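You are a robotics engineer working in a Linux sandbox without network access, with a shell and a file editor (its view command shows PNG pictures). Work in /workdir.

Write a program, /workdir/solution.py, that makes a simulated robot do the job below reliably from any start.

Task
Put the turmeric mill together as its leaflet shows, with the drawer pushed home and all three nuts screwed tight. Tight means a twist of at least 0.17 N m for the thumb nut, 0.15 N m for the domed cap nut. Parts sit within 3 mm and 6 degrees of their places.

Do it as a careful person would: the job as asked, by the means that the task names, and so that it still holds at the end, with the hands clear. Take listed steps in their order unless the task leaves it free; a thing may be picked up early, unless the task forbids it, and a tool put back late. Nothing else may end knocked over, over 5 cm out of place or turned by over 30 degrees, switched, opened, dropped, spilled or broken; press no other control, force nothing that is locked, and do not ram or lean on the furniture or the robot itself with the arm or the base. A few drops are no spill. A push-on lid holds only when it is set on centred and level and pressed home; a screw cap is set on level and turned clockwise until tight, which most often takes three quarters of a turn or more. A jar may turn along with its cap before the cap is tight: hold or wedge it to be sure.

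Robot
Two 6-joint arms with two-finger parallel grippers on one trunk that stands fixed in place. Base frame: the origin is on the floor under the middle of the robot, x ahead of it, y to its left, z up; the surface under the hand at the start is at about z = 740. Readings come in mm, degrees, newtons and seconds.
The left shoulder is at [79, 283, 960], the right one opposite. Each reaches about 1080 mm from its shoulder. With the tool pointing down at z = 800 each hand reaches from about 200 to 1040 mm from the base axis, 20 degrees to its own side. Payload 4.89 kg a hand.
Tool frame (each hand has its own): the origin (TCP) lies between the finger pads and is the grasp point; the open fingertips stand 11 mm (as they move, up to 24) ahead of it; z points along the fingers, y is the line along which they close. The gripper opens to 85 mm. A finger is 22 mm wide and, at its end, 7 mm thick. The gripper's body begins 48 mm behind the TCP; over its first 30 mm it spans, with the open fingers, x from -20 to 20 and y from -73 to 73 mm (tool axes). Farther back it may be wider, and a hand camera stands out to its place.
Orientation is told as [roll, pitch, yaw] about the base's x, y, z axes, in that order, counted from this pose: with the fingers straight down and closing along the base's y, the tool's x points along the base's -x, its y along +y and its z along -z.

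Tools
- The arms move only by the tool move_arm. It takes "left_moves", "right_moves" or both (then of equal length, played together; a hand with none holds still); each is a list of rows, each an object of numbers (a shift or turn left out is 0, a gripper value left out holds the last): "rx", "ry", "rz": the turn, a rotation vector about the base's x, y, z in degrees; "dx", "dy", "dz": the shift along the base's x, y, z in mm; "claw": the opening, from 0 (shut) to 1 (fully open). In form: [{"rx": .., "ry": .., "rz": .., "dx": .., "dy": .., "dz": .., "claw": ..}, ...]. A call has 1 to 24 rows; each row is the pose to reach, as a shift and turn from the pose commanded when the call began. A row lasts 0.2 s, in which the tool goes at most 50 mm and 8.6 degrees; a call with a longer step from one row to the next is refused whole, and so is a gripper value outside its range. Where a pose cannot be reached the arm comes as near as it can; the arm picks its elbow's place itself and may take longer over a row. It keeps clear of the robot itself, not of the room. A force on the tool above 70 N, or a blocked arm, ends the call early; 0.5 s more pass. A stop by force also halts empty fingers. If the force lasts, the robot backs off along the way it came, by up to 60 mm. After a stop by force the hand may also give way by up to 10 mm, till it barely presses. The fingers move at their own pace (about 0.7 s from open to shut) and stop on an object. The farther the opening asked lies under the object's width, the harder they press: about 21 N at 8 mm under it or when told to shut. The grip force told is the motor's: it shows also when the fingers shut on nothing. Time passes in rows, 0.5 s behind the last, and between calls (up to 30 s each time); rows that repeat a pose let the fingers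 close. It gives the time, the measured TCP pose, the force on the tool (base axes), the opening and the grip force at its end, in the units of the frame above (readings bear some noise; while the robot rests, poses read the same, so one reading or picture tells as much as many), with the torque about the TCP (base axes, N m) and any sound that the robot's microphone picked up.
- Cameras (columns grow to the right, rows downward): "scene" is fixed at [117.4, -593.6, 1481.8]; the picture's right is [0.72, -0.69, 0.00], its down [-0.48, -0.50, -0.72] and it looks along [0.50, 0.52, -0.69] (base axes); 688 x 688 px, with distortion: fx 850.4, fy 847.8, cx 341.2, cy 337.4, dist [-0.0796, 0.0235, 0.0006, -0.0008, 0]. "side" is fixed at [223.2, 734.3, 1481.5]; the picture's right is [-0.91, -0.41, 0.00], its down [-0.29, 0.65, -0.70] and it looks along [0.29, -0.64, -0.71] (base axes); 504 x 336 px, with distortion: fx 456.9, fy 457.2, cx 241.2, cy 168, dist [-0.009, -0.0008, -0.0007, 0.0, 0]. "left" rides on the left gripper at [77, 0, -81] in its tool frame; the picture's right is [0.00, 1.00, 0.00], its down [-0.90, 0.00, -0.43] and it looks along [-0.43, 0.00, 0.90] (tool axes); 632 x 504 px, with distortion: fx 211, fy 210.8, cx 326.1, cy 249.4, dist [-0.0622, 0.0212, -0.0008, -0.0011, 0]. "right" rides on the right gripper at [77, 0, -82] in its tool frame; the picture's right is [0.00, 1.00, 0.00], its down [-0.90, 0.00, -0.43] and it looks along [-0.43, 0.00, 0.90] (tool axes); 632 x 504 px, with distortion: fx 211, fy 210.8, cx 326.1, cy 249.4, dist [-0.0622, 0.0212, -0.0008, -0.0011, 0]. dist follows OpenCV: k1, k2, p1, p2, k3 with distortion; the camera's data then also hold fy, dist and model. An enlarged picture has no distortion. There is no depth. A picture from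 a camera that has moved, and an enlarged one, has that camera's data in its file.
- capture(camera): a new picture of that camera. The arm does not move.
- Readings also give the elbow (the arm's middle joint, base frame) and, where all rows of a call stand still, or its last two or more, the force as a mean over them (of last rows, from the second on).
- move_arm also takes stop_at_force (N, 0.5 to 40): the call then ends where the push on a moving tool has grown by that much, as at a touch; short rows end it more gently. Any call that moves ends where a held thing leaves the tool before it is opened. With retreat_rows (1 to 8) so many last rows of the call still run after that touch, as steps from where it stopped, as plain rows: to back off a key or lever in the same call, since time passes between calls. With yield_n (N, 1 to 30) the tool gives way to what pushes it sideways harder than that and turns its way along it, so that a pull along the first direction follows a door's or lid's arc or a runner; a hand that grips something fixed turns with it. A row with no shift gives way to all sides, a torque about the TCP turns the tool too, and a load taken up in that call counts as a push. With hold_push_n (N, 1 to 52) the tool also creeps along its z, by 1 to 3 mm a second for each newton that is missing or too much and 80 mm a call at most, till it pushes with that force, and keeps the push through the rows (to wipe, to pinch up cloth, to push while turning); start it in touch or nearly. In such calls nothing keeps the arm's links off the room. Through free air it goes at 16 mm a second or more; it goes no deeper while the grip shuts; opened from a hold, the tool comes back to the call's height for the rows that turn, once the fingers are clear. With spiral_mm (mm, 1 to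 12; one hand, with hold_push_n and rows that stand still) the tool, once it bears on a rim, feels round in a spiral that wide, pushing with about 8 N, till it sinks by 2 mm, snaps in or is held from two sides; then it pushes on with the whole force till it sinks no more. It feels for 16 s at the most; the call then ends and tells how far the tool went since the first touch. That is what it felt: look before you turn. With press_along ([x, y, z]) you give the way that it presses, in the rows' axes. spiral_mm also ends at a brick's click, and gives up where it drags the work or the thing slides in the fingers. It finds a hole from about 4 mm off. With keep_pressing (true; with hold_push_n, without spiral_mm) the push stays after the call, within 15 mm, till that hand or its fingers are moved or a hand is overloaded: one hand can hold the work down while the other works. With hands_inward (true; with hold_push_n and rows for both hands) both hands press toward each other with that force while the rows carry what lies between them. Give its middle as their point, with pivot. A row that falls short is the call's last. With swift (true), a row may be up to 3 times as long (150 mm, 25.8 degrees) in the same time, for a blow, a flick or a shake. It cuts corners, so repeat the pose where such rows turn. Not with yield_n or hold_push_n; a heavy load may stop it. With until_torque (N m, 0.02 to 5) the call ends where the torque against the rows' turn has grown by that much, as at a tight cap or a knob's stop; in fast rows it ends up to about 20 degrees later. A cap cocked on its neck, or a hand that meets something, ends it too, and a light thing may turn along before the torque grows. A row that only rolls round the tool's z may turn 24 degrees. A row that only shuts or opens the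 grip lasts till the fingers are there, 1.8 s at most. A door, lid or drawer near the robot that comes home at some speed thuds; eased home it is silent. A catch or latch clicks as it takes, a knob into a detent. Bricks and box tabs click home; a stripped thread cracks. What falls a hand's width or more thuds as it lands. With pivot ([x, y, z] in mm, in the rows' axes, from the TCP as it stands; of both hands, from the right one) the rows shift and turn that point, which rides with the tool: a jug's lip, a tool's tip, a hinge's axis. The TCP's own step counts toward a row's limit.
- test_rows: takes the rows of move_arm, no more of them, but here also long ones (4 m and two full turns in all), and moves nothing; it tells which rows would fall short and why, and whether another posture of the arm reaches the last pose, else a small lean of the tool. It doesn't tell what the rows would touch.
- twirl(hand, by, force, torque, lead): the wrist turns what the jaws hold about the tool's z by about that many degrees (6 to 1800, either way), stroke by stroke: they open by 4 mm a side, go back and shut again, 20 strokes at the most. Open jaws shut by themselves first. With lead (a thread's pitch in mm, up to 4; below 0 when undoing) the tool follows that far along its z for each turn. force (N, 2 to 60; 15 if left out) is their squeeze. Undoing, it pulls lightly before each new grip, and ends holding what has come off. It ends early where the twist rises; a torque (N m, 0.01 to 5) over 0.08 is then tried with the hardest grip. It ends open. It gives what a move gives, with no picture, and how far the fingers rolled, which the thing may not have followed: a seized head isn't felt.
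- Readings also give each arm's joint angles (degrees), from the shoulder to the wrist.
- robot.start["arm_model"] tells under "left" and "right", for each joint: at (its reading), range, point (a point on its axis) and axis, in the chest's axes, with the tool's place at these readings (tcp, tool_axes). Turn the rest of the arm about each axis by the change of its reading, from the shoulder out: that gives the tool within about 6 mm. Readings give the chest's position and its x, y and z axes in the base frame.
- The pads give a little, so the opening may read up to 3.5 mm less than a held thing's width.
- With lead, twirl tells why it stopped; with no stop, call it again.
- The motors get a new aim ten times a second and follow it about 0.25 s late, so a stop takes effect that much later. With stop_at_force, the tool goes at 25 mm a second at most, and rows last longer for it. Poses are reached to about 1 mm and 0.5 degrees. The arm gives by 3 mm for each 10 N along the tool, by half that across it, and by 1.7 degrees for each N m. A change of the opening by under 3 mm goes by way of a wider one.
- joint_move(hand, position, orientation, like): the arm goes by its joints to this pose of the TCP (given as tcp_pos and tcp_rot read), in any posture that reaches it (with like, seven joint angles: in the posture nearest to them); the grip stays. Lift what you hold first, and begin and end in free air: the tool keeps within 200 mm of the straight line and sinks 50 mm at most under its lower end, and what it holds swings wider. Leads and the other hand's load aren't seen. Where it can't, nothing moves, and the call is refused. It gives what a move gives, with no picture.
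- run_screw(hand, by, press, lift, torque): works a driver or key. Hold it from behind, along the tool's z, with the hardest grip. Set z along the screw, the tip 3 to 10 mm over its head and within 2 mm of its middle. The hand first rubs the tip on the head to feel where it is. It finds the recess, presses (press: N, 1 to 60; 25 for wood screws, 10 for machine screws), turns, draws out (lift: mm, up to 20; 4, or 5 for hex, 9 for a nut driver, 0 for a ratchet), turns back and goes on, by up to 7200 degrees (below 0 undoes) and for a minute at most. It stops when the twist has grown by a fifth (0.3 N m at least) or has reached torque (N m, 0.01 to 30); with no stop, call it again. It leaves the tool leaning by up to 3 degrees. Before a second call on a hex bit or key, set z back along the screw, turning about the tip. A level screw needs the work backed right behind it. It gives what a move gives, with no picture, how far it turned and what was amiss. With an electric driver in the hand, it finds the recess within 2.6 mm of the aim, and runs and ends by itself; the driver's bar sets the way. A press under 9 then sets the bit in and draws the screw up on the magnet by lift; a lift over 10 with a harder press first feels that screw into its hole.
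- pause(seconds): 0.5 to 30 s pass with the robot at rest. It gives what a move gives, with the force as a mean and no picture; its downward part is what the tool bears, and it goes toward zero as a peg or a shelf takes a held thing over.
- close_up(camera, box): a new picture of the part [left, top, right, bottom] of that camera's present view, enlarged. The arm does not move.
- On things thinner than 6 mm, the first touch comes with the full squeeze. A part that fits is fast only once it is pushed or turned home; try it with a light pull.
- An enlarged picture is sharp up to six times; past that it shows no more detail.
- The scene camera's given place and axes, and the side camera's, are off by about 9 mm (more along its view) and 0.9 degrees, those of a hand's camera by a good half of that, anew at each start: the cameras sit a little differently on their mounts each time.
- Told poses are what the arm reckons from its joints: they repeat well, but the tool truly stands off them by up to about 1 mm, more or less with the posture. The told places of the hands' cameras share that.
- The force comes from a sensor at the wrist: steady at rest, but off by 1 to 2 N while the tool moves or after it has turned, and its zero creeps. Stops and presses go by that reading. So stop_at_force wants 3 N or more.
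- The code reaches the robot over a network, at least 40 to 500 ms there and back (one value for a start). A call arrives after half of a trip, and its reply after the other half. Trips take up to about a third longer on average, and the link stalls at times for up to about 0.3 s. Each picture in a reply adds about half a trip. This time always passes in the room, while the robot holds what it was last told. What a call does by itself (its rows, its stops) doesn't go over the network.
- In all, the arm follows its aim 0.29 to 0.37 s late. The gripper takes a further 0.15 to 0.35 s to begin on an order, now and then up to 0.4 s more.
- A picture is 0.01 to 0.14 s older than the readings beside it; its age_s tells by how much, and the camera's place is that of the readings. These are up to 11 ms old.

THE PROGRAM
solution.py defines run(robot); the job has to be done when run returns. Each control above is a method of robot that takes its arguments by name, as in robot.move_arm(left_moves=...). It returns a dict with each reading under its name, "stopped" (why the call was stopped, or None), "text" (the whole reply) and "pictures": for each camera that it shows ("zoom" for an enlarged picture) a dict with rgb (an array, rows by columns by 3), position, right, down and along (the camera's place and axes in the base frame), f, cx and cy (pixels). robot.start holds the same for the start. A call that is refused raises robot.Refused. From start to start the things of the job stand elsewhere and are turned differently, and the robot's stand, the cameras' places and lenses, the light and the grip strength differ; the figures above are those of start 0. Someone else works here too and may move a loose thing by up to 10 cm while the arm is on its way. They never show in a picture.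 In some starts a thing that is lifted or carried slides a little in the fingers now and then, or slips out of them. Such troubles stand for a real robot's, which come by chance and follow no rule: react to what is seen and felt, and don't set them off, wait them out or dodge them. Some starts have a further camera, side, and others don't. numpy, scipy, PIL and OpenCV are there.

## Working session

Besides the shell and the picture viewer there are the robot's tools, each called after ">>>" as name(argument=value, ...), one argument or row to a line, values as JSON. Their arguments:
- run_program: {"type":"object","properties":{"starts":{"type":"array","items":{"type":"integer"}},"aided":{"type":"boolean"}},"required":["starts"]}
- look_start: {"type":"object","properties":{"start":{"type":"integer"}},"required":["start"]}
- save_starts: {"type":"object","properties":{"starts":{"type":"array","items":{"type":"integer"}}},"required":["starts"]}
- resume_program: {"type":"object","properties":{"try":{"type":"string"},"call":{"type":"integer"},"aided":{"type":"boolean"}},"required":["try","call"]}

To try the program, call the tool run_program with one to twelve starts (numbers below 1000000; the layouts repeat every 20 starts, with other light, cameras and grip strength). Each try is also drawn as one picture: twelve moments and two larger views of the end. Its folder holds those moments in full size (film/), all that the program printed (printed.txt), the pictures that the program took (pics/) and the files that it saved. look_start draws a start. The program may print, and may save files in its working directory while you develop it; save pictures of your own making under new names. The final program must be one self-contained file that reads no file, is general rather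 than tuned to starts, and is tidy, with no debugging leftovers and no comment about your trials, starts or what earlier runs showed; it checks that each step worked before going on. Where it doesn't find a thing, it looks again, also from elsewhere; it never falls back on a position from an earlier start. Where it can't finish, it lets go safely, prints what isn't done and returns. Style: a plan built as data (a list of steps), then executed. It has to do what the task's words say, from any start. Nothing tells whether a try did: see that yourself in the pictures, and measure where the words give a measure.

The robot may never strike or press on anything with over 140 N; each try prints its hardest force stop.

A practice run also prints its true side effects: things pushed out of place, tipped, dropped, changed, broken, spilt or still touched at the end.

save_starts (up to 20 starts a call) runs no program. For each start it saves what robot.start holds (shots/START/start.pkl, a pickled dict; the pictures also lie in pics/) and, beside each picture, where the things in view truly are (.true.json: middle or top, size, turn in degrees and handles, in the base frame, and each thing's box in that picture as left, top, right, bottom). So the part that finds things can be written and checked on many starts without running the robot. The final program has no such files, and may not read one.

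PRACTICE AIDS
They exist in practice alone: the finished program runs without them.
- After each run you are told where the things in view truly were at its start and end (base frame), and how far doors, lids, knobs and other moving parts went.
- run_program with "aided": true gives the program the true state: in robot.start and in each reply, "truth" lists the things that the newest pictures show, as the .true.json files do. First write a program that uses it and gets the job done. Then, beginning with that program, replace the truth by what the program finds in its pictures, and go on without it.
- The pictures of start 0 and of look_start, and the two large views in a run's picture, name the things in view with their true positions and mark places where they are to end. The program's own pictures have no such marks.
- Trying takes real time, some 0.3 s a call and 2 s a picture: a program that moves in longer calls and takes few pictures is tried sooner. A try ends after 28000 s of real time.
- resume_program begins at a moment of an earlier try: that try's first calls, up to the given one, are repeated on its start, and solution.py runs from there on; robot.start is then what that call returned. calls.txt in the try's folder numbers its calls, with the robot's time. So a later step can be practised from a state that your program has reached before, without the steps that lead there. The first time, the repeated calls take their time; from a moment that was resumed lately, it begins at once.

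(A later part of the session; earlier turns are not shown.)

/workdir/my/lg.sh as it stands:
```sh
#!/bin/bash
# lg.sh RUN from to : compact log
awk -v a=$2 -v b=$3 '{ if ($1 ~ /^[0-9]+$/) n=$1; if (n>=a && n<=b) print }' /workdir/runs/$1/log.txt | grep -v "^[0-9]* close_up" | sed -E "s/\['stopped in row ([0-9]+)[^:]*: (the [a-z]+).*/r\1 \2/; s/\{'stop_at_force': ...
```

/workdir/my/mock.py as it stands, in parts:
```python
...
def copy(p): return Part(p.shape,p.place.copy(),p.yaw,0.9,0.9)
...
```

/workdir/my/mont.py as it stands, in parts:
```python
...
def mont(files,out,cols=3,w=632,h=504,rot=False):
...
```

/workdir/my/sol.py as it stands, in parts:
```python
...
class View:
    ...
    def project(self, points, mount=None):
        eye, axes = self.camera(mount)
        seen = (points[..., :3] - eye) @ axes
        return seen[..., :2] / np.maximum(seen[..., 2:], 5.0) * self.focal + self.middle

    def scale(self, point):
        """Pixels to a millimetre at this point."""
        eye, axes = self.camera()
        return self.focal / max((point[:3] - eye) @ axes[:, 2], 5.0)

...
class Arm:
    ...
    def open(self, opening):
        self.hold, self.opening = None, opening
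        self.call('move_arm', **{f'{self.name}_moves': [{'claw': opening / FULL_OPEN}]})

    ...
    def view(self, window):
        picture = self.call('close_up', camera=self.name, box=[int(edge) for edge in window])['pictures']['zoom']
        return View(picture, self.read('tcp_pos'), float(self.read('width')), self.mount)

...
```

>>> run_program(
  starts=[0,1,2,3,5,6,8,10,11,16],
  aided=true,
)

```text
start 0: the program ran to its end; ended at 325 s after 127 calls; force stops 0; side effects: none; picture: runs/018_start0/film.png
truly, at the start (base frame, mm): mill box middle [568.0, -17.0, 787.0], turned -97.0 degrees; mill drawer middle [603.0, 161.0, 761.0], turned -9.0 degrees; ring burr middle [437.0, 213.0, 755.0], turned 56.0 degrees; burr shaft middle [729.0, 121.0, 803.0], turned -95.0 degrees; mill hopper middle [541.0, -196.0, 766.0], turned -96.0 degrees; hopper lid middle [547.0, 312.0, 753.0], turned 160.0 degrees; grind collar middle [708.0, 204.0, 746.0], turned -127.0 degrees; mill crank middle [701.0, -150.0, 758.0], turned 114.0 degrees; thumb nut middle [357.0, -22.0, 748.0], turned 46.0 degrees; thumb nut middle [415.0, -140.0, 748.0], turned 44.0 degrees; domed cap nut middle [446.0, 17.0, 750.0], turned -54.0 degrees; compress cloth middle [773.0, 625.0, 749.0], its own corners [[662.0, 769.0, 741.0], [856.0, 767.0, 744.0], [868.0, 497.0, 741.0], [669.0, 489.0, 741.0]], 45% lying open; day turntable middle [590.0, -425.0, 767.0], turned -90.0 degrees; mill leaflet middle [874.0, -99.0, 873.0], turned -92.0 degrees
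truly, at the end (base frame, mm): mill box middle [568.0, -17.0, 787.0], turned -97.0 degrees; mill drawer middle [603.0, 161.0, 761.0], turned -9.0 degrees; ring burr middle [437.0, 213.0, 755.0], turned 56.0 degrees; burr shaft middle [711.0, 62.0, 803.0], turned -108.0 degrees; mill hopper middle [541.0, -196.0, 766.0], turned -96.0 degrees; hopper lid middle [547.0, 312.0, 753.0], turned 160.0 degrees; grind collar middle [708.0, 204.0, 746.0], turned -127.0 degrees; mill crank middle [701.0, -150.0, 758.0], turned 114.0 degrees; thumb nut middle [357.0, -22.0, 748.0], turned 46.0 degrees; thumb nut middle [390.0, -178.0, 748.0], turned -58.0 degrees; domed cap nut middle [446.0, 17.0, 750.0], turned -54.0 degrees; day turntable middle [590.0, -425.0, 767.0], turned -90.0 degrees; carousel foot middle [590.0, -640.0, 815.0], turned -90.0 degrees; bearing ring middle [725.0, -515.0, 746.0], turned -90.0 degrees; ginger shot bottle middle [615.0, -768.0, 782.0], turned -99.0 degrees
62 cycled burr shaft
126 cycled thumb nut
127 The mill is put together.

start 1: the program ran to its end; ended at 358 s after 158 calls; force stops 1, the hardest at 70 N; side effects: none; picture: runs/018_start1/film.png
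truly, at the start (base frame, mm): mill box middle [606.0, -118.0, 787.0], turned -94.0 degrees; mill drawer middle [637.0, 83.0, 761.0], turned -76.0 degrees; ring burr middle [755.0, 79.0, 755.0], turned -18.0 degrees; burr shaft middle [777.0, -25.0, 803.0], turned -71.0 degrees; mill hopper middle [646.0, -312.0, 766.0], turned -92.0 degrees; hopper lid middle [389.0, 64.0, 753.0], turned -94.0 degrees; grind collar middle [422.0, -142.0, 746.0], turned -90.0 degrees; mill crank middle [753.0, -232.0, 758.0], turned -86.0 degrees; thumb nut middle [721.0, -8.0, 748.0], turned -147.0 degrees; thumb nut middle [722.0, -88.0, 748.0], turned -50.0 degrees; domed cap nut middle [486.0, -241.0, 750.0], turned -75.0 degrees; day turntable middle [640.0, -525.0, 767.0], turned -90.0 degrees; mill leaflet middle [924.0, -115.0, 873.0], turned -90.0 degrees; bearing ring middle [775.0, -615.0, 746.0], turned -90.0 degrees; column sleeve middle [772.0, -692.0, 764.0], turned -90.0 degrees; carousel foot middle [640.0, -740.0, 815.0], turned -90.0 degrees
truly, at the end (base frame, mm): mill box middle [608.0, -118.0, 787.0], turned -95.0 degrees; mill drawer middle [637.0, 83.0, 761.0], turned -76.0 degrees; ring burr middle [755.0, 79.0, 755.0], turned -18.0 degrees; burr shaft middle [777.0, -25.0, 803.0], turned -71.0 degrees; mill hopper middle [646.0, -312.0, 766.0], turned -92.0 degrees; hopper lid middle [389.0, 64.0, 753.0], turned -94.0 degrees; grind collar middle [422.0, -142.0, 746.0], turned -90.0 degrees; mill crank middle [753.0, -232.0, 758.0], turned -86.0 degrees; thumb nut middle [531.0, 103.0, 748.0], turned -174.0 degrees; thumb nut middle [722.0, -88.0, 748.0], turned -50.0 degrees; domed cap nut middle [470.0, -339.0, 750.0], turned 158.0 degrees;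 day turntable middle [640.0, -525.0, 767.0], turned -90.0 degrees; carousel foot middle [640.0, -740.0, 815.0], turned -90.0 degrees
32 Could not cycle a: the left arm was stopped: stopped in row 20 (left hand): the force on the tool passed its limit at 70 N (the readings are from after the stop); the commanded pose is now the measured one.
82 cycled thumb nut
157 cycled cap nut
158 The mill is put together.

start 2: the program ran to its end; ended at 906 s after 474 calls; force stops 0; side effects: none; picture: runs/018_start2/film.png
truly, at the start (base frame, mm): mill box middle [649.0, -73.0, 787.0], turned -92.0 degrees; mill drawer middle [523.0, 79.0, 761.0], turned -103.0 degrees; ring burr middle [790.0, -34.0, 755.0], turned 120.0 degrees; burr shaft middle [730.0, 87.0, 803.0], turned -88.0 degrees; mill hopper middle [708.0, -275.0, 766.0], turned -93.0 degrees; hopper lid middle [552.0, 232.0, 753.0], turned -168.0 degrees; grind collar middle [802.0, 108.0, 746.0], turned -23.0 degrees; mill crank middle [830.0, -215.0, 758.0], turned -113.0 degrees; thumb nut middle [495.0, -290.0, 748.0], turned -5.0 degrees; thumb nut middle [561.0, -223.0, 748.0], turned -71.0 degrees; domed cap nut middle [510.0, -116.0, 750.0], turned -145.0 degrees; day turntable middle [690.0, -475.0, 767.0], turned -90.0 degrees
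truly, at the end (base frame, mm): mill box middle [649.0, -73.0, 787.0], turned -92.0 degrees; mill drawer middle [523.0, 81.0, 761.0], turned -103.0 degrees; ring burr middle [790.0, -34.0, 755.0], turned 120.0 degrees; burr shaft middle [730.0, 87.0, 803.0], turned -88.0 degrees; mill hopper middle [708.0, -275.0, 766.0], turned -93.0 degrees; hopper lid middle [552.0, 232.0, 753.0], turned -168.0 degrees; grind collar middle [802.0, 108.0, 746.0], turned -23.0 degrees; mill crank middle [806.0, -208.0, 758.0], turned -65.0 degrees; thumb nut middle [495.0, -290.0, 748.0], turned -5.0 degrees; thumb nut middle [561.0, -223.0, 748.0], turned -71.0 degrees; domed cap nut middle [490.0, -154.0, 750.0], turned -79.0 degrees; day turntable middle [690.0, -475.0, 767.0], turned -90.0 degrees; carousel foot middle [690.0, -690.0, 815.0], turned -90.0 degrees
88 cycled cap nut
215 Could not cycle b: the ring burr could not be taken.
343 Could not cycle b: the ring burr could not be taken.
471 Could not cycle b: the ring burr could not be taken.
474 Not done: cycle b.

start 3: the program ran to its end; ended at 433 s after 295 calls; force stops 0; side effects: none; picture: runs/018_start3/film.png
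truly, at the start (base frame, mm): mill box middle [668.0, -109.0, 787.0], turned -103.0 degrees; mill drawer middle [702.0, 63.0, 761.0], turned 167.0 degrees; ring burr middle [491.0, -2.0, 755.0], turned -20.0 degrees; burr shaft middle [807.0, -51.0, 803.0], turned -121.0 degrees; mill hopper middle [702.0, -303.0, 766.0], turned -90.0 degrees; hopper lid middle [674.0, 198.0, 753.0], turned -154.0 degrees; grind collar middle [578.0, 79.0, 746.0], turned -53.0 degrees; mill crank middle [818.0, -227.0, 758.0], turned -76.0 degrees; thumb nut middle [550.0, -337.0, 748.0], turned -21.0 degrees; thumb nut middle [498.0, -175.0, 748.0], turned 51.0 degrees; domed cap nut middle [519.0, -71.0, 750.0], turned 166.0 degrees; day turntable middle [690.0, -525.0, 767.0], turned -90.0 degrees
truly, at the end (base frame, mm): 
120 Could not cycle a: the ring burr could not be taken.
206 Could not cycle a: the ring burr could not be taken.
292 Could not cycle a: the ring burr could not be taken.
295 Not done: cycle a; cycle b.

start 5: the program ran to its end; ended at 336 s after 136 calls; force stops 0; side effects: none; picture: runs/018_start5/film.png
truly, at the start (base frame, mm): mill box middle [643.0, 107.0, 787.0], turned -86.0 degrees; mill drawer middle [424.0, 183.0, 761.0], turned 29.0 degrees; ring burr middle [649.0, 447.0, 755.0], turned -37.0 degrees; burr shaft middle [784.0, 241.0, 803.0], turned -60.0 degrees; mill hopper middle [697.0, -92.0, 766.0], turned -73.0 degrees; hopper lid middle [553.0, 272.0, 753.0], turned -115.0 degrees; grind collar middle [757.0, 361.0, 746.0], turned -43.0 degrees; mill crank middle [448.0, 32.0, 758.0], turned 88.0 degrees; thumb nut middle [818.0, 59.0, 748.0], turned -134.0 degrees; thumb nut middle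 [527.0, -208.0, 748.0], turned -178.0 degrees; domed cap nut middle [816.0, -94.0, 750.0], turned 4.0 degrees; day turntable middle [690.0, -325.0, 767.0], turned -90.0 degrees
truly, at the end (base frame, mm): mill box middle [643.0, 107.0, 787.0], turned -86.0 degrees; mill drawer middle [424.0, 183.0, 761.0], turned 29.0 degrees; ring burr middle [649.0, 447.0, 755.0], turned -37.0 degrees; burr shaft middle [790.0, 206.0, 803.0], turned -73.0 degrees; mill hopper middle [697.0, -92.0, 766.0], turned -73.0 degrees; hopper lid middle [553.0, 272.0, 753.0], turned -115.0 degrees; grind collar middle [630.0, 347.0, 746.0], turned 158.0 degrees; mill crank middle [448.0, 32.0, 758.0], turned 88.0 degrees; thumb nut middle [818.0, 59.0, 748.0], turned -134.0 degrees; thumb nut middle [527.0, -208.0, 748.0], turned -178.0 degrees; domed cap nut middle [816.0, -94.0, 750.0], turned 4.0 degrees; carousel foot middle [690.0, -540.0, 815.0], turned -90.0 degrees; day turntable middle [690.0, -325.0, 767.0], turned -90.0 degrees
96 cycled collar
135 cycled burr shaft
136 The mill is put together.

start 6: the program ran to its end; ended at 260 s after 106 calls; force stops 0; side effects: none; picture: runs/018_start6/film.png
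truly, at the start (base frame, mm): mill box middle [631.0, -25.0, 787.0], turned -83.0 degrees; mill drawer middle [532.0, 115.0, 761.0], turned -88.0 degrees; ring burr middle [515.0, 218.0, 755.0], turned 79.0 degrees; burr shaft middle [751.0, 136.0, 803.0], turned -80.0 degrees; mill hopper middle [592.0, -217.0, 766.0], turned -76.0 degrees; hopper lid middle [557.0, 322.0, 753.0], turned 87.0 degrees; grind collar middle [769.0, -6.0, 746.0], turned 151.0 degrees; mill crank middle [731.0, -191.0, 758.0], turned -106.0 degrees; thumb nut middle [413.0, -176.0, 748.0], turned 156.0 degrees; thumb nut middle [471.0, -33.0, 748.0], turned 36.0 degrees; domed cap nut middle [395.0, -283.0, 750.0], turned -134.0 degrees; day turntable middle [640.0, -425.0, 767.0], turned -90.0 degrees; bearing ring middle [775.0, -515.0, 746.0], turned -90.0 degrees; carousel foot middle [640.0, -640.0, 815.0], turned -90.0 degrees; column sleeve middle [772.0, -592.0, 764.0], turned -90.0 degrees
truly, at the end (base frame, mm): mill box middle [631.0, -25.0, 787.0], turned -83.0 degrees; mill drawer middle [532.0, 115.0, 761.0], turned -88.0 degrees; ring burr middle [515.0, 218.0, 755.0], turned 79.0 degrees; burr shaft middle [771.0, 156.0, 803.0], turned -69.0 degrees; mill hopper middle [592.0, -217.0, 766.0], turned -76.0 degrees; hopper lid middle [557.0, 322.0, 753.0], turned 87.0 degrees; grind collar middle [769.0, -6.0, 746.0], turned 151.0 degrees; mill crank middle [731.0, -191.0, 758.0], turned -106.0 degrees; thumb nut middle [413.0, -176.0, 748.0], turned 156.0 degrees; thumb nut middle [470.0, -44.0, 748.0], turned 127.0 degrees; domed cap nut middle [395.0, -283.0, 750.0], turned -134.0 degrees; day turntable middle [640.0, -425.0, 767.0], turned -90.0 degrees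; carousel foot middle [640.0, -640.0, 815.0], turned -90.0 degrees; bearing ring middle [775.0, -515.0, 746.0], turned -90.0 degrees
71 cycled burr shaft
105 cycled thumb nut
106 The mill is put together.

start 8: the program ran to its end; ended at 317 s after 143 calls; force stops 0; side effects: none; picture: runs/018_start8/film.png
truly, at the start (base frame, mm): mill box middle [654.0, 14.0, 787.0], turned -90.0 degrees; mill drawer middle [463.0, 13.0, 761.0], turned -66.0 degrees; ring burr middle [661.0, 195.0, 755.0], turned -168.0 degrees; burr shaft middle [788.0, 93.0, 803.0], turned -95.0 degrees; mill hopper middle [653.0, -159.0, 766.0], turned -90.0 degrees; hopper lid middle [778.0, 376.0, 753.0], turned 42.0 degrees; grind collar middle [584.0, 366.0, 746.0], turned 114.0 degrees; mill crank middle [798.0, -31.0, 758.0], turned 110.0 degrees; thumb nut middle [787.0, -149.0, 748.0], turned 49.0 degrees; thumb nut middle [517.0, -123.0, 748.0], turned 85.0 degrees; domed cap nut middle [523.0, -200.0, 750.0], turned -7.0 degrees; day turntable middle [690.0, -375.0, 767.0], turned -90.0 degrees
truly, at the end (base frame, mm): mill box middle [654.0, 14.0, 787.0], turned -90.0 degrees; mill drawer middle [463.0, 13.0, 761.0], turned -66.0 degrees; ring burr middle [471.0, 135.0, 755.0], turned 102.0 degrees; burr shaft middle [788.0, 93.0, 803.0], turned -95.0 degrees; mill hopper middle [653.0, -159.0, 766.0], turned -90.0 degrees; hopper lid middle [778.0, 376.0, 753.0], turned 42.0 degrees; grind collar middle [584.0, 366.0, 746.0], turned 114.0 degrees; mill crank middle [798.0, -31.0, 758.0], turned 110.0 degrees; thumb nut middle [787.0, -149.0, 748.0], turned 49.0 degrees; thumb nut middle [517.0, -123.0, 748.0], turned 85.0 degrees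; domed cap nut middle [470.0, -267.0, 750.0], turned -178.0 degrees; day turntable middle [690.0, -375.0, 767.0], turned -90.0 degrees; carousel foot middle [690.0, -590.0, 815.0], turned -90.0 degrees; ginger shot bottle middle [715.0, -718.0, 782.0], turned -99.0 degrees
85 cycled cap nut
127 Could not cycle b: the ring burr has slipped out of the fingers.
142 cycled ring burr
143 The mill is put together.

start 10: the program ran to its end; ended at 384 s after 172 calls; force stops 0; side effects: none; picture: runs/018_start10/film.png
truly, at the start (base frame, mm): mill box middle [459.0, -49.0, 787.0], turned 72.0 degrees; mill drawer middle [642.0, 54.0, 761.0], turned 113.0 degrees; ring burr middle [786.0, 136.0, 755.0], turned -92.0 degrees; burr shaft middle [751.0, 47.0, 803.0], turned -110.0 degrees; mill hopper middle [623.0, -314.0, 766.0], turned -82.0 degrees; hopper lid middle [508.0, 151.0, 753.0], turned 16.0 degrees; grind collar middle [653.0, -53.0, 746.0], turned 177.0 degrees; mill crank middle [746.0, -321.0, 758.0], turned -80.0 degrees; thumb nut middle [440.0, -268.0, 748.0], turned 99.0 degrees; thumb nut middle [535.0, -457.0, 748.0], turned 31.0 degrees; domed cap nut middle [488.0, -375.0, 750.0], turned -119.0 degrees; day turntable middle [690.0, -525.0, 767.0], turned -90.0 degrees
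truly, at the end (base frame, mm): mill box middle [459.0, -49.0, 787.0], turned 72.0 degrees; mill drawer middle [642.0, 54.0, 761.0], turned 113.0 degrees; ring burr middle [711.0, -129.0, 755.0], turned 23.0 degrees; burr shaft middle [751.0, 47.0, 803.0], turned -110.0 degrees; mill hopper middle [623.0, -314.0, 766.0], turned -82.0 degrees; hopper lid middle [508.0, 151.0, 753.0], turned 16.0 degrees; grind collar middle [653.0, -53.0, 746.0], turned 177.0 degrees; mill crank middle [746.0, -321.0, 758.0], turned -80.0 degrees; thumb nut middle [440.0, -268.0, 748.0], turned 99.0 degrees; thumb nut middle [535.0, -457.0, 748.0], turned 31.0 degrees; domed cap nut middle [429.0, -209.0, 750.0], turned -46.0 degrees; day turntable middle [690.0, -525.0, 767.0], turned -90.0 degrees
62 Could not cycle a: the cap nut has slipped out of the fingers.
83 Could not cycle a: the cap nut has slipped out of the fingers.
98 cycled cap nut
171 cycled ring burr
172 The mill is put together.

start 11: the program ran to its end; ended at 337 s after 161 calls; force stops 0; side effects: none; picture: runs/018_start11/film.png
truly, at the start (base frame, mm): mill box middle [569.0, 34.0, 787.0], turned -102.0 degrees; mill drawer middle [493.0, 203.0, 761.0], turned -92.0 degrees; ring burr middle [717.0, 242.0, 755.0], turned -78.0 degrees; burr shaft middle [654.0, 212.0, 803.0], turned -105.0 degrees; mill hopper middle [598.0, -158.0, 766.0], turned -77.0 degrees; hopper lid middle [458.0, 313.0, 753.0], turned -79.0 degrees; grind collar middle [587.0, 301.0, 746.0], turned 89.0 degrees; mill crank middle [729.0, -110.0, 758.0], turned -69.0 degrees; thumb nut middle [340.0, 76.0, 748.0], turned 46.0 degrees; thumb nut middle [730.0, 20.0, 748.0], turned -18.0 degrees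; domed cap nut middle [452.0, -146.0, 750.0], turned 106.0 degrees; day turntable middle [590.0, -375.0, 767.0], turned -90.0 degrees; bearing ring middle [725.0, -465.0, 746.0], turned -90.0 degrees; mill leaflet middle [877.0, 54.0, 873.0], turned -91.0 degrees; column sleeve middle [722.0, -542.0, 764.0], turned -90.0 degrees
truly, at the end (base frame, mm): mill box middle [569.0, 34.0, 787.0], turned -102.0 degrees; mill drawer middle [493.0, 203.0, 761.0], turned -92.0 degrees; ring burr middle [717.0, 242.0, 755.0], turned -78.0 degrees; burr shaft middle [370.0, 214.0, 803.0], turned -121.0 degrees; mill hopper middle [598.0, -158.0, 766.0], turned -77.0 degrees; hopper lid middle [458.0, 313.0, 753.0], turned -79.0 degrees; grind collar middle [409.0, 34.0, 746.0], turned -82.0 degrees; mill crank middle [729.0, -110.0, 758.0], turned -69.0 degrees; thumb nut middle [340.0, 76.0, 748.0], turned 46.0 degrees; thumb nut middle [730.0, 20.0, 748.0], turned -18.0 degrees; domed cap nut middle [452.0, -146.0, 750.0], turned 106.0 degrees; day turntable middle [590.0, -375.0, 767.0], turned -90.0 degrees; carousel foot middle [590.0, -590.0, 815.0], turned -90.0 degrees; column sleeve middle [722.0, -542.0, 764.0], turned -90.0 degrees; ginger shot bottle middle [615.0, -718.0, 782.0], turned -99.0 degrees; bearing ring middle [725.0, -465.0, 746.0], turned -90.0 degrees
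86 cycled collar
160 cycled burr shaft
161 The mill is put together.

start 16: the program ran to its end; ended at 339 s after 159 calls; force stops 0; side effects: none; picture: runs/018_start16/film.png
truly, at the start (base frame, mm): mill box middle [619.0, 119.0, 787.0], turned -101.0 degrees; mill drawer middle [518.0, 280.0, 761.0], turned 87.0 degrees; ring burr middle [716.0, 282.0, 755.0], turned 18.0 degrees; burr shaft middle [748.0, 202.0, 803.0], turned -75.0 degrees; mill hopper middle [606.0, -97.0, 766.0], turned -115.0 degrees; hopper lid middle [720.0, 417.0, 753.0], turned 53.0 degrees; grind collar middle [419.0, 162.0, 746.0], turned -64.0 degrees; mill crank middle [751.0, -84.0, 758.0], turned -85.0 degrees; thumb nut middle [444.0, 52.0, 748.0], turned 97.0 degrees; thumb nut middle [418.0, 6.0, 748.0], turned 8.0 degrees; domed cap nut middle [469.0, -253.0, 750.0], turned -9.0 degrees; day turntable middle [640.0, -325.0, 767.0], turned -90.0 degrees; bearing ring middle [775.0, -415.0, 746.0], turned -90.0 degrees; column sleeve middle [772.0, -492.0, 764.0], turned -90.0 degrees; mill leaflet middle [900.0, 115.0, 873.0], turned -85.0 degrees; carousel foot middle [640.0, -540.0, 815.0], turned -90.0 degrees
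truly, at the end (base frame, mm): mill box middle [619.0, 119.0, 787.0], turned -101.0 degrees; mill drawer middle [518.0, 280.0, 761.0], turned 87.0 degrees; ring burr middle [716.0, 282.0, 755.0], turned 18.0 degrees; burr shaft middle [748.0, 202.0, 803.0], turned -75.0 degrees; mill hopper middle [606.0, -97.0, 766.0], turned -115.0 degrees; hopper lid middle [720.0, 417.0, 753.0], turned 53.0 degrees; grind collar middle [419.0, 162.0, 746.0], turned -64.0 degrees; mill crank middle [751.0, -84.0, 758.0], turned -85.0 degrees; thumb nut middle [444.0, 52.0, 748.0], turned 97.0 degrees; thumb nut middle [390.0, 19.0, 748.0], turned -132.0 degrees; domed cap nut middle [510.0, -141.0, 750.0], turned -115.0 degrees; carousel foot middle [640.0, -540.0, 815.0], turned -90.0 degrees; day turntable middle [640.0, -325.0, 767.0], turned -90.0 degrees; ginger shot bottle middle [665.0, -668.0, 782.0], turned -99.0 degrees; column sleeve middle [772.0, -492.0, 764.0], turned -90.0 degrees; turmeric shot bottle middle [665.0, -736.0, 782.0], turned -88.0 degrees
87 cycled thumb nut
158 cycled cap nut
159 The mill is put together.
```

```bash
cd /workdir/my; bash lg.sh 018_start1 26 36 230 | grep -v ALL; echo; bash lg.sh 018_start3 26 48 170 | grep -v "ALL\|held"; echo;  bash lg.sh 018_start2 89 104 170 | grep -v "ALL\|held"
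```

```text
26 62.4 l move<travel<pick 2 [449.8,469.8,1050.1] [0.1,0.1,0.0] F [0.1,0.0,0.3] T [-0.01,0.01,-0.01] w 85.2 0.0 
27 67.2 l move<travel<pick 20 [719.6,0.2,843.8] [-0.1,-30.1,-90.0] F [1.0,-4.1,-1.4] T [0.39,0.24,-0.12] w 40.4 0.2 
 measure thumb nut [720.4,-9.1,739.5] yaw 80.5 score 0.84 ERR [-0.6,-1.1,-0.5] yaw -132.5 tilt 0 moved [0.8,-0.7,0.0] -9.5
29 69.0 l move<pick<fetch 3 [721.7,-0.6,843.2] [0.0,-30.0,-99.6] F [0.8,-4.6,-1.6] T [0.44,0.22,-0.19] w 40.4 0.1 
30 73.1 l move<pick<fetch 16 sf5 [722.2,-0.7,768.5] [0.0,-30.0,-99.6] F [-0.2,-0.3,-0.7] T [-0.01,-0.06,0.02] w 40.4 0.0 
31 74.7 l shut<pick<fetch 1 [722.1,-0.7,768.3] [0.0,-30.0,-99.6] F [0.1,0.0,-0.2] T [0.0,0.0,0.0] w 23.6 20.7 
32 81.0 l move<travel<set_down 20 [486.6,24.2,796.9] [0.5,60.4,-99.0] F [2.6,-1.2,-0.1] T [0.03,0.11,0.38] w 23.6 21.1 STOP ['stops so far: 1,the hardest at 70 N','stopped in row 20 (left hand): the force on the tool passed its li
 held ERR [-0.4,-1.1,5.0] yaw -89.0 tilt 90
!!! 32 Could not cycle a: the left arm was stopped: stopped in row 20 (left hand): the force on the tool passed its limit at 70 N (the readings are from after the stop); the commanded pose is now the measured one.
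33 82.3 l move<travel<set_down 2 [486.3,24.1,784.8] [0.5,59.8,-98.7] F [1.0,-1.2,-1.1] T [0.12,0.09,0.26] w 23.6 20.2 ['stops so far: 1,the hardest at 70 N']
 held ERR [-0.8,-1.1,4.9] yaw -89.7 tilt 90
34 83.1 l move<set_down<recover 15 sf4 [486.4,24.1,784.8] [0.5,59.9,-98.9] F [-4.6,2.3,1.3] T [-0.21,-0.23,-0.21] w 23.6 20.8 STOP ['stops so far: 1,the hardest at 70 N','stopped in row 1 (left hand): the force on the tool changed
 held ERR [-0.7,-1.1,4.9] yaw -89.9 tilt 90
35 84.5 l open<let_go<set_down 1 [485.3,25.2,784.0] [0.3,59.8,-98.8] F [-8.2,5.8,0.4] T [-0.21,-0.28,-0.31] w 38.8 0.1 ['stops so far: 1,the hardest at 70 N']
36 86.0 l move<set_down<recover 3 [487.6,24.0,860.3] [-0.3,59.9,-99.0] F [-0.3,-0.5,0.1] T [0.01,-0.01,-0.05] w 40.0 0.1 ['stops so far: 1,the hardest at 70 N']

 measure ring burr [492.2,-1.8,740.4] yaw 87.8 score 0.32 ERR [1.2,0.2,0.4] yaw 107.8 tilt 0 moved [-0.8,-0.0,0.0] -2.2
27 63.0 r move<pick<fetch 2 [492.2,-3.8,841.9] [0.0,-30.1,-92.3] F [-1.2,1.2,1.4] T [-0.11,-0.12,0.08] w 66.4 0.0 
28 67.2 r move<pick<fetch 16 sf5 [492.3,-3.5,766.4] [0.0,-30.1,-92.3] F [0.5,-0.3,0.9] T [0.1,0.07,-0.04] w 66.4 0.0 
29 69.5 r shut<pick<fetch 1 [492.1,-3.4,766.5] [0.0,-30.1,-92.3] F [0.1,0.3,1.0] T [0.04,-0.01,-0.03] w 47.2 32.5 
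30 75.3 r move<travel<set_down 24 [497.8,17.7,789.5] [0.4,60.2,43.1] F [1.1,-2.5,-2.6] T [0.2,0.01,-0.29] w 47.2 32.6 
31 76.6 r move<travel<set_down 2 [497.8,17.5,787.3] [0.3,60.2,43.0] F [0.8,-2.6,-2.8] T [0.18,0.03,-0.28] w 47.2 32.5 
32 80.5 r move<set_down<_tip_over 15 sf4 [498.4,17.5,763.0] [0.3,60.2,43.0] F [-0.5,-0.2,-0.2] T [-0.01,0.01,0.01] w 47.2 32.2 STOP r15 the force
33 82.0 r open<let_go<set_down 1 [498.5,17.4,763.0] [0.3,60.2,43.0] F [0.0,0.1,-0.6] T [-0.06,0.03,0.05] w 65.6 0.0 
34 83.6 r move<set_down<_tip_over 3 [498.6,17.5,838.3] [0.3,60.1,43.0] F [0.6,0.1,-0.9] T [-0.09,0.13,-0.06] w 65.6 0.2 
35 87.9 r move<travel<park 17 [450.0,-470.4,1040.2] [-0.1,-0.1,0.0] F [-0.2,3.1,-1.0] T [-0.45,0.04,-0.02] w 65.6 0.0 
36 91.2 l move<travel<more_views 11 [606.9,79.5,1039.9] [0.0,0.1,-0.2] F [-0.5,0.5,0.3] T [-0.08,-0.05,-0.01] w 85.2 0.1 
 STRAYS 37 [[2.0,-24.0,-1.0],[8.0,310.0,-1.0],[40.0,310.0,-1.0],[270.0,400.0,-1.0]]
38 93.7 l move<travel<inspect 6 [567.8,10.1,859.8] [0.1,0.1,-0.2] F [0.0,-0.3,0.7] T [0.03,0.0,0.01] w 85.2 0.0 
 measure ring burr [502.5,2.0,739.9] yaw -0.0 score 0.11 ERR [5.5,-0.0,2.9] yaw 0.0 tilt 90 moved [1.2,-1.0,0.0] -0.0
 measure ring burr [496.6,1.9,739.9] yaw 43.0 score 0.42 ERR [-0.4,-0.1,2.9] yaw -90.0 tilt 90 moved [0.4,-0.0,0.0] -1.9
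 measure ring burr [498.3,3.7,739.9] yaw 362.5 score 0.16 ERR [1.3,1.7,2.9] yaw -130.5 tilt 90 moved [3.4,3.2,0.0] 11.0
 RESTING 39 ring burr expected (270,223) real (90,43,np.float64(0.42)) truth (90,[497.0,2.0,764.0],133.0)
 measure ring burr [496.6,1.9,739.9] yaw 222.9 score 0.40 ERR [-0.4,-0.1,2.9] yaw 89.9 tilt 90 moved [-0.4,-0.1,0.0] 0.1
40 97.2 l move<travel<pick 8 [494.4,-0.1,845.2] [-0.3,-30.1,42.9] F [-2.1,0.1,2.0] T [-0.07,-0.18,-0.13] w 66.4 0.0 
 measure ring burr [496.4,1.9,739.9] yaw 223.2 score 0.34 ERR [-0.6,-0.1,2.9] yaw 90.2 tilt 90 moved [-0.2,0.0,0.0] 0.3
42 99.0 l move<pick<fetch 2 [494.4,-0.1,845.2] [-0.2,-30.0,43.3] F [-2.6,0.0,1.9] T [-0.05,-0.26,-0.15] w 66.4 0.1 
43 103.1 l move<pick<fetch 16 sf5 [494.1,-0.0,769.8] [-0.2,-30.1,43.3] F [-0.1,0.0,-0.1] T [-0.01,-0.03,0.0] w 66.4 0.0 
44 105.5 l shut<pick<fetch 1 [494.0,0.1,769.7] [-0.1,-29.9,43.3] F [-0.1,-0.2,-0.2] T [0.03,-0.02,0.0] w 46.8 33.0 
45 109.9 l move<travel<set_down 17 [475.0,-5.4,783.2] [0.3,59.9,43.4] F [-0.2,0.1,-8.7] T [-0.57,0.64,0.09] w 46.8 32.4 
46 113.5 l move<set_down<_tip_over 14 sf4 [474.6,-5.1,760.0] [0.2,60.0,43.2] F [-0.3,-0.3,0.0] T [0.0,-0.04,-0.02] w 46.8 32.9 STOP r14 the force
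47 115.0 l open<let_go<set_down 1 [474.7,-5.1,760.0] [0.2,60.0,43.2] F [0.1,0.4,0.1] T [-0.02,-0.01,0.03] w 66.0 0.1 
48 116.5 l move<set_down<_tip_over 3 [474.6,-5.2,834.8] [0.2,59.9,43.3] F [-0.1,-0.2,-1.3] T [-0.11,0.11,-0.03] w 66.0 0.0 

89 196.0 r move<travel<pick 2 [489.8,-153.2,856.8] [0.2,-0.2,90.1] F [-0.6,-0.5,0.4] T [0.09,-0.07,0.03] w 40.0 0.0 
90 199.1 r move<travel<pick 11 [836.7,-201.1,841.3] [0.0,-0.2,66.9] F [-0.4,-0.4,1.2] T [0.06,-0.05,0.04] w 32.0 0.1 
 measure crank [845.7,-179.1,739.8] yaw 247.3 score 0.89 ERR [0.6,0.5,-0.2] yaw 0.3 tilt 0 moved [-0.3,0.2,0.0] 0.4
92 200.7 r move<pick<make_room 2 [836.7,-201.1,841.5] [0.0,-0.2,67.4] F [-0.4,-0.3,0.3] T [0.06,-0.05,0.04] w 32.0 0.0 
93 204.8 r move<pick<make_room 16 sf5 [836.5,-201.5,766.2] [0.0,-0.2,67.4] F [-0.3,-0.3,0.4] T [0.04,-0.03,-0.01] w 32.0 0.1 
94 206.4 r shut<pick<make_room 1 [836.4,-201.6,766.3] [0.0,0.2,67.4] F [-0.7,-0.2,0.3] T [-0.04,-0.06,0.01] w 14.1 24.6 
95 209.1 r move<travel<set_down 9 [799.0,-195.2,791.1] [-0.1,0.1,112.2] F [1.0,0.9,-0.9] T [-0.11,0.16,-0.03] w 14.1 24.8 
96 212.8 r move<set_down<make_room 14 sf4 [799.4,-195.4,766.0] [-0.1,0.2,112.2] F [-0.4,-1.0,0.7] T [0.15,-0.09,0.0] w 14.1 25.0 STOP r14 the force
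97 214.4 r open<let_go<set_down 1 [799.4,-195.4,766.1] [-0.1,0.2,112.2] F [-0.9,-0.6,0.4] T [0.1,-0.13,0.01] w 32.3 0.1 
98 215.8 r move<set_down<make_room 3 [799.4,-195.8,841.3] [-0.1,0.2,112.2] F [-0.7,-0.2,-0.1] T [0.03,-0.1,-0.01] w 32.3 0.1 
99 217.1 r move<travel<pick 2 [799.4,-195.7,841.1] [-0.1,0.2,112.2] F [-0.3,-0.4,0.4] T [0.05,-0.03,-0.01] w 32.3 0.0 
 measure crank [790.4,-173.2,739.8] yaw 292.1 score 0.92 ERR [-0.1,0.1,-0.2] yaw 0.1 tilt 0 moved [0.2,-0.2,0.0] -0.3
101 218.8 r move<pick<make_room 2 [799.4,-195.7,841.1] [-0.1,0.2,112.2] F [-0.4,-0.2,0.3] T [0.03,-0.04,-0.01] w 32.3 0.1 
102 222.6 r move<pick<make_room 15 sf5 [799.4,-195.6,766.3] [0.3,-0.2,112.2] F [-0.6,-0.6,0.4] T [0.14,-0.1,0.02] w 32.0 0.1 
103 224.1 r shut<pick<make_room 1 [799.4,-195.6,766.3] [0.3,-0.2,112.2] F [-0.3,-0.6,0.6] T [0.13,-0.07,0.0] w 14.1 24.8 
104 225.3 r move<travel<set_down 2 [798.9,-195.3,791.5] [0.3,-0.2,112.2] F [0.1,0.1,-0.8] T [0.02,0.02,-0.02] w 14.1 24.7 
```

```bash
cd /workdir/runs; grep -h "RESTING\|STRAYS" 018_start*/log.txt | sed -E 's/np.float64//g; s/, \[[-0-9., ]*\], [-0-9.]*\)$/)/' | cut -c1-120 | awk '/STRAYS/{s=$0; sub(/ *STRAYS/,"",s); next} {print $0, "|", s; s=""}' | sed -E 's/ *RESTING//; s/\.0//g'
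```

```text
 39 burr shaft expected (95.3, -90) real (95.3, 269, (0.42)) truth (95) |  37 [[269, -240, 0], [11, 40, 0], [277, 72, 0], [279, 42, 0]]
 52 burr shaft expected (0, -271) real (0, 0, (0.63)) truth (0) | 
 78 thumb nut expected (270, 261) real (90, 81, (0.54)) truth (90) |  76 [[141, -217, 0], [263, -255, 0], [3, -5, 0], [205, -245, 0]]
 92 thumb nut expected (180, 260) real (0, 0, (0.99)) truth (180) |  90 [[132, -215, 0], [-0, -3, 0], [240, -191, 0], [284, -227, 0]]
 106 thumb nut expected (90, 281) real (90, 283, (0.62)) truth (90) |  104 [[-3, -2, 0], [115, -212, 0], [239, -170, 0], [283, -206, 0]]
 117 thumb nut expected (0, 282) real (0, 0, (1)) truth (0) | 
 49 thumb nut expected (180, 81) real (0, 0, (1)) truth (180) |  47 [[-2, -4, 0], [282, 252, 0], [-90, 248, 0], [-92, 282, 0]]
 62 thumb nut expected (90, 59) real (180, 26, (0.45)) truth (90) |  60 [[-7, -2, 0], [283, 230, 0], [-91, 228, 0], [-89, 288, 0]]
 73 thumb nut expected (0, 59) real (0, 0, (1)) truth (0) | 
 109 cap nut expected (270, 270) real (90, 88, (0.9)) truth (90) |  107 [[2, -1, 0], [246, -253, 0], [156, -223, 0]]
 123 cap nut expected (180, 271) real (180, 212, (0.9)) truth (180) |  121 [[-2, 0, 0], [234, -244, 0], [140, -208, 0]]
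 137 cap nut expected (90, 287) real (90, 287, (0.9)) truth (90) |  135 [[1, -1, 0], [245, -247, 0]]
 148 cap nut expected (0, 285) real (0, 0, (0.88)) truth (0) | 
 42 cap nut expected (270, 226) real (90, 45, (0.91)) truth (90) |  40 [[1, 2, 0], [221, -250, 0]]
 56 cap nut expected (180, 225) real (0, 0, (0.9)) truth (180) |  54 [[-2, -2, 0], [228, -254, 0]]
 68 cap nut expected None real (90, 115, (0.43)) truth (157) | 
 89 cap nut expected None real (0, 0, (0.89)) truth (180) | 
 123 ring burr expected (270, 51) real (90, 51, (0.61)) truth (90) |  121 [[104, -174, 0], [2, -20, 0], [104, 142, 0], [58, 386, 0]]
 137 ring burr expected (180, 53) real (180, 197, (0.49)) truth None |  135 [[205, -207, 0], [105, -175, 0], [105, 143, 0], [55, 387, 0]]
 151 ring burr expected (90, 283) real (90, 103, (0.56)) truth (90) |  149 [[3, -15, 0], [261, 257, 0], [271, -269, 0], [145, 207, 0]]
 162 ring burr expected (0, 282) real (0, 0, (0.98)) truth (0) | 
 38 collar expected (270, -190) real (90, 350, (1)) truth (90) |  36 [[-3, -8, 0], [249, -84, 0], [239, -234, 0]]
 51 collar expected (180, -279) real (180, 329, (0.98)) truth (180) |  49 [[13, 2, 0], [-17, -0, 0], [273, 324, 0], [49, 322, 0]]
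 65 collar expected (90, -283) real (90, 78, (0.99)) truth (90) |  63 [[2, -5, 0]]
 77 collar expected (0, -281) real (180, 141, (0.95)) truth (0) | 
 138 burr shaft expected (95.3, -72) real (95.3, 286, (0.53)) truth (95) |  136 [[-5, 41, 0], [277, 227, 0], [23, -61, 0], [247, 225, 0]]
 150 burr shaft expected (0, -251) real (0, 0, (0.78)) truth (0) | 
 38 thumb nut expected (270, -99) real (90, 80, (0.68)) truth (90) |  36 [[172, -220, 0], [-6, -2, 0], [284, -218, 0], [244, -246, 0]]
 53 thumb nut expected (180, -279) real (0, 0, (1)) truth (180) |  51 [[152, -215, 0], [-0, -3, 0], [282, -197, 0], [284, -261, 0]]
 67 thumb nut expected (90, -261) real (90, 100, (0.62)) truth (90) |  65 [[281, -257, 0], [191, -227, 0], [3, -1, 0], [275, -227, 0]]
 78 thumb nut expected (0, -260) real (0, 0, (1)) truth (0) | 
 102 cap nut expected (270, 275) real (90, 93, (0.87)) truth (90) |  100 [[6, 3, 0], [252, -143, 0], [194, -197, 0]]
 115 cap nut expected (180, 274) real (180, 204, (0.94)) truth (180) |  113 [[-1, -2, 0], [253, -142, 0], [195, -196, 0]]
 138 cap nut expected (90, 300) real (0, 0, (0.7)) truth (90) |  136 [[2, 1, 0], [228, -243, 0], [76, -193, 0]]
 149 cap nut expected (0, 297) real (0, 0, (0.87)) truth (0) | 
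 39 cap nut expected (270, 279) real (90, 99, (0.89)) truth (90) |  37 [[-6, 4, 0]]
 53 cap nut expected (180, 280) real (0, 0, (0.87)) truth (180) |  51 [[-0, -2, 0]]
 67 cap nut expected (90, 256) real (0, 0, (0.64)) truth (90) |  65 [[8, -3, 0]]
 79 cap nut expected (0, 260) real (0, 0, (0.86)) truth (0) | 
 39 ring burr expected (270, 223) real (90, 43, (0.42)) truth (90) |  37 [[2, -24, -1], [8, 310, -1], [40, 310, -1], [270, 400, -1]]
 52 ring burr expected (180, 223) real (0, 0, (0.54)) truth None |  50 [[58, 329, 0], [90, 329, 0], [276, 403, 0], [288, 329, 0]]
 58 ring burr expected None real (0, 0, (0.54)) truth None | 
 64 ring burr expected None real (0, 0, (0.54)) truth None | 
 70 ring burr expected None real (0, 0, (0.54)) truth None | 
 76 ring burr expected None real (0, 0, (0.54)) truth None | 
 82 ring burr expected None real (0, 0, (0.54)) truth None | 
 88 ring burr expected None real (0, 0, (0.54)) truth None | 
 94 ring burr expected None real (0, 0, (0.54)) truth None | 
 100 ring burr expected None real (0, 0, (0.54)) truth None | 
 106 ring burr expected None real (0, 0, (0.54)) truth None | 
 112 ring burr expected None real (0, 0, (0.54)) truth None | 
 118 ring burr expected None real (0, 0, (0.54)) truth None | 
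 126 ring burr expected None real (0, 0, (0.54)) truth None | 
 132 ring burr expected None real (0, 0, (0.54)) truth None | 
 138 ring burr expected None real (0, 0, (0.54)) truth None | 
 144 ring burr expected None real (0, 0, (0.54)) truth None | 
 150 ring burr expected None real (0, 0, (0.54)) truth None | 
 156 ring burr expected None real (0, 0, (0.54)) truth None | 
 162 ring burr expected None real (0, 0, (0.54)) truth None | 
 168 ring burr expected None real (0, 0, (0.54)) truth None | 
 174 ring burr expected None real (0, 0, (0.54)) truth None | 
 180 ring burr expected None real (0, 0, (0.54)) truth None | 
 186 ring burr expected None real (0, 0, (0.54)) truth None | 
 192 ring burr expected None real (0, 0, (0.54)) truth None | 
 198 ring burr expected None real (0, 0, (0.54)) truth None | 
 204 ring burr expected None real (0, 0, (0.54)) truth None | 
 212 ring burr expected None real (0, 0, (0.54)) truth None | 
 218 ring burr expected None real (0, 0, (0.54)) truth None | 
 224 ring burr expected None real (0, 0, (0.54)) truth None | 
 230 ring burr expected None real (0, 0, (0.54)) truth None | 
 236 ring burr expected None real (0, 0, (0.54)) truth None | 
 242 ring burr expected None real (0, 0, (0.54)) truth None | 
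 248 ring burr expected None real (0, 0, (0.54)) truth None | 
 254 ring burr expected None real (0, 0, (0.54)) truth None | 
 260 ring burr expected None real (0, 0, (0.54)) truth None | 
 266 ring burr expected None real (0, 0, (0.54)) truth None | 
 272 ring burr expected None real (0, 0, (0.54)) truth None | 
 278 ring burr expected None real (0, 0, (0.54)) truth None | 
 284 ring burr expected None real (0, 0, (0.54)) truth None | 
 290 ring burr expected None real (0, 0, (0.54)) truth None | 
 49 collar expected (270, 199) real (90, 19, (1)) truth (90) |  47 [[-5, -2, 0], [201, -222, 0], [275, 222, 0], [235, 220, 0]]
 63 collar expected (180, 199) real (180, 179, (1)) truth None |  61 [[-0, 12, 0], [-2, -18, 0], [266, 222, 0], [222, -224, 0]]
 76 collar expected (90, 176) real (90, 356, (1)) truth (90) |  74 [[-3, -11, 0], [247, -253, 0], [279, 183, 0]]
 87 collar expected (0, 176) real (180, 149, (1)) truth (0) | 
 112 burr shaft expected (95.3, -89) real (95.3, 269, (0.42)) truth (95) |  110 [[2, 27, 0], [290, -251, 0], [284, 281, 0], [172, -229, 0]]
 125 burr shaft expected (0, -270) real (0, 0, (0.8)) truth (0) | 
 39 burr shaft expected (95.3, 3) real (95.3, 4, (0.54)) truth (95) |  37 [[-37, -11, 0], [165, -227, 0], [267, 175, 0], [69, 5, 0]]
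 61 burr shaft expected (0, 93) real (95.3, 301, (0.16)) truth (0) | 
 95 thumb nut expected None real (0, 0, (0.99)) truth (0) | 
 39 cap nut expected (270, 268) real (90, 87, (0.89)) truth (90) |  37 [[6, 4, 0], [286, -166, 0], [250, -252, 0], [286, -220, 0]]
 52 cap nut expected (180, 268) real (0, 0, (0.91)) truth (180) |  50 [[-3, -1, 0], [283, -145, 0], [283, -199, 0], [245, -239, 0]]
 65 cap nut expected (90, 269) real (90, 270, (0.86)) truth (90) |  63 [[3, 2, 0], [285, -124, 0], [283, -178, 0], [245, -220, 0]]
 76 cap nut expected (0, 272) real (0, 0, (0.87)) truth (0) | 
 111 ring burr expected (270, -58) real (90, 126, (0.43)) truth (90) |  109 [[8, -40, -1], [274, 252, -1], [270, 398, -1], [12, -10, -1]]
 133 ring burr expected None real (0, 0, (1)) truth (0) | 
```

```bash
cd /workdir/my; python3 rd.py -w315 a.jpg 4 018_start10:123,137,151,162 018_start3:39,52,54 018_start8:111 018_start11:38,51,65,77 018_start0:39,92,117 018_start1:62 018_start2:39,52,65,76 2>&1 | tail -1
```

```text
KeyError: 52
```

View /workdir/my/a.jpg

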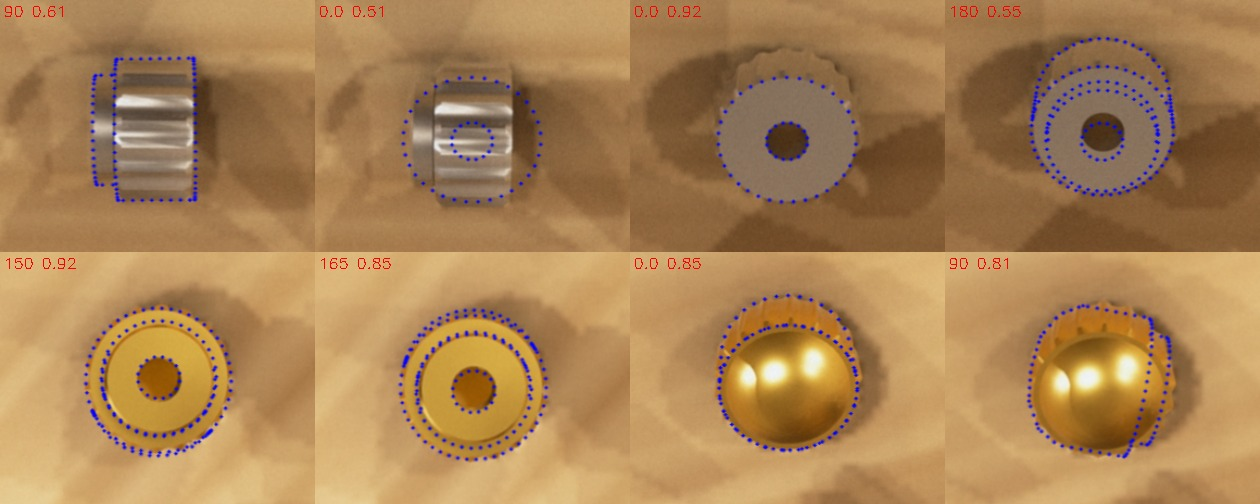

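```bash
cd /workdir/my; cat > rest_data.py <<'EOF'
import re,glob,numpy as np
def cases(pattern='018_start*'):
    out=[]
    for f in sorted(glob.glob(f'/workdir/runs/{pattern}/log.txt')):
        run=f.split('/')[-2]; stray=None
        for l in open(f):
            m=re.match(r' +STRAYS (\d+)',l)
            if m: stray=int(m[1])
            m=re.match(r' +RESTING (\d+) (.*) expected (.*) real (.*) truth (.*)',l)
            if m:
                exp,real,tr=[eval(x) for x in m.groups()[2:]]
                if exp is None and tr is None: continue
                tilt=tr[0] if tr else exp[0]; yaw=None
                if exp and abs(min(exp[0],360-exp[0])-tilt)<8: yaw=(exp[1]+180*(exp[0]==270))%360
                out.append(dict(run=run,call=int(m[1]),name=m[2],tilt=tilt,yaw=yaw,centre=tr and tr[1],stray=stray)); stray=None
    return out
if __name__=='__main__':
    import rd,cv2,sys; from mont import mont
    L=[]
    for c in cases():
        if c['name'] in sys.argv[1:]:
            v=rd.view(c['run'],c['call']); p=v.guesses[0][1]+[0,0,10]; h=int({'ring burr':36,'collar':30,'burr shaft':85}.get(c['name'],18)*v.scale(p))
            im=cv2.resize(cv2.getRectSubPix(v.rgb[:,:,::-1].copy(),(2*h,2*h),tuple(map(float,v.project(p[None])[0]))),(180,180),interpolation=cv2.INTER_AREA)
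            cv2.putText(im,f"{c['run'][9:]}:{c['call']} t{c['tilt']} y{c['yaw']}",(2,12),0,0.42,(255,0,0),1); L.append(im)
    mont(L,'a.jpg',8,180,180)
EOF
python3 rest_data.py 'ring burr' 'collar' 'thumb nut' 'cap nut' 'burr shaft'
```

```text
(no output)
```

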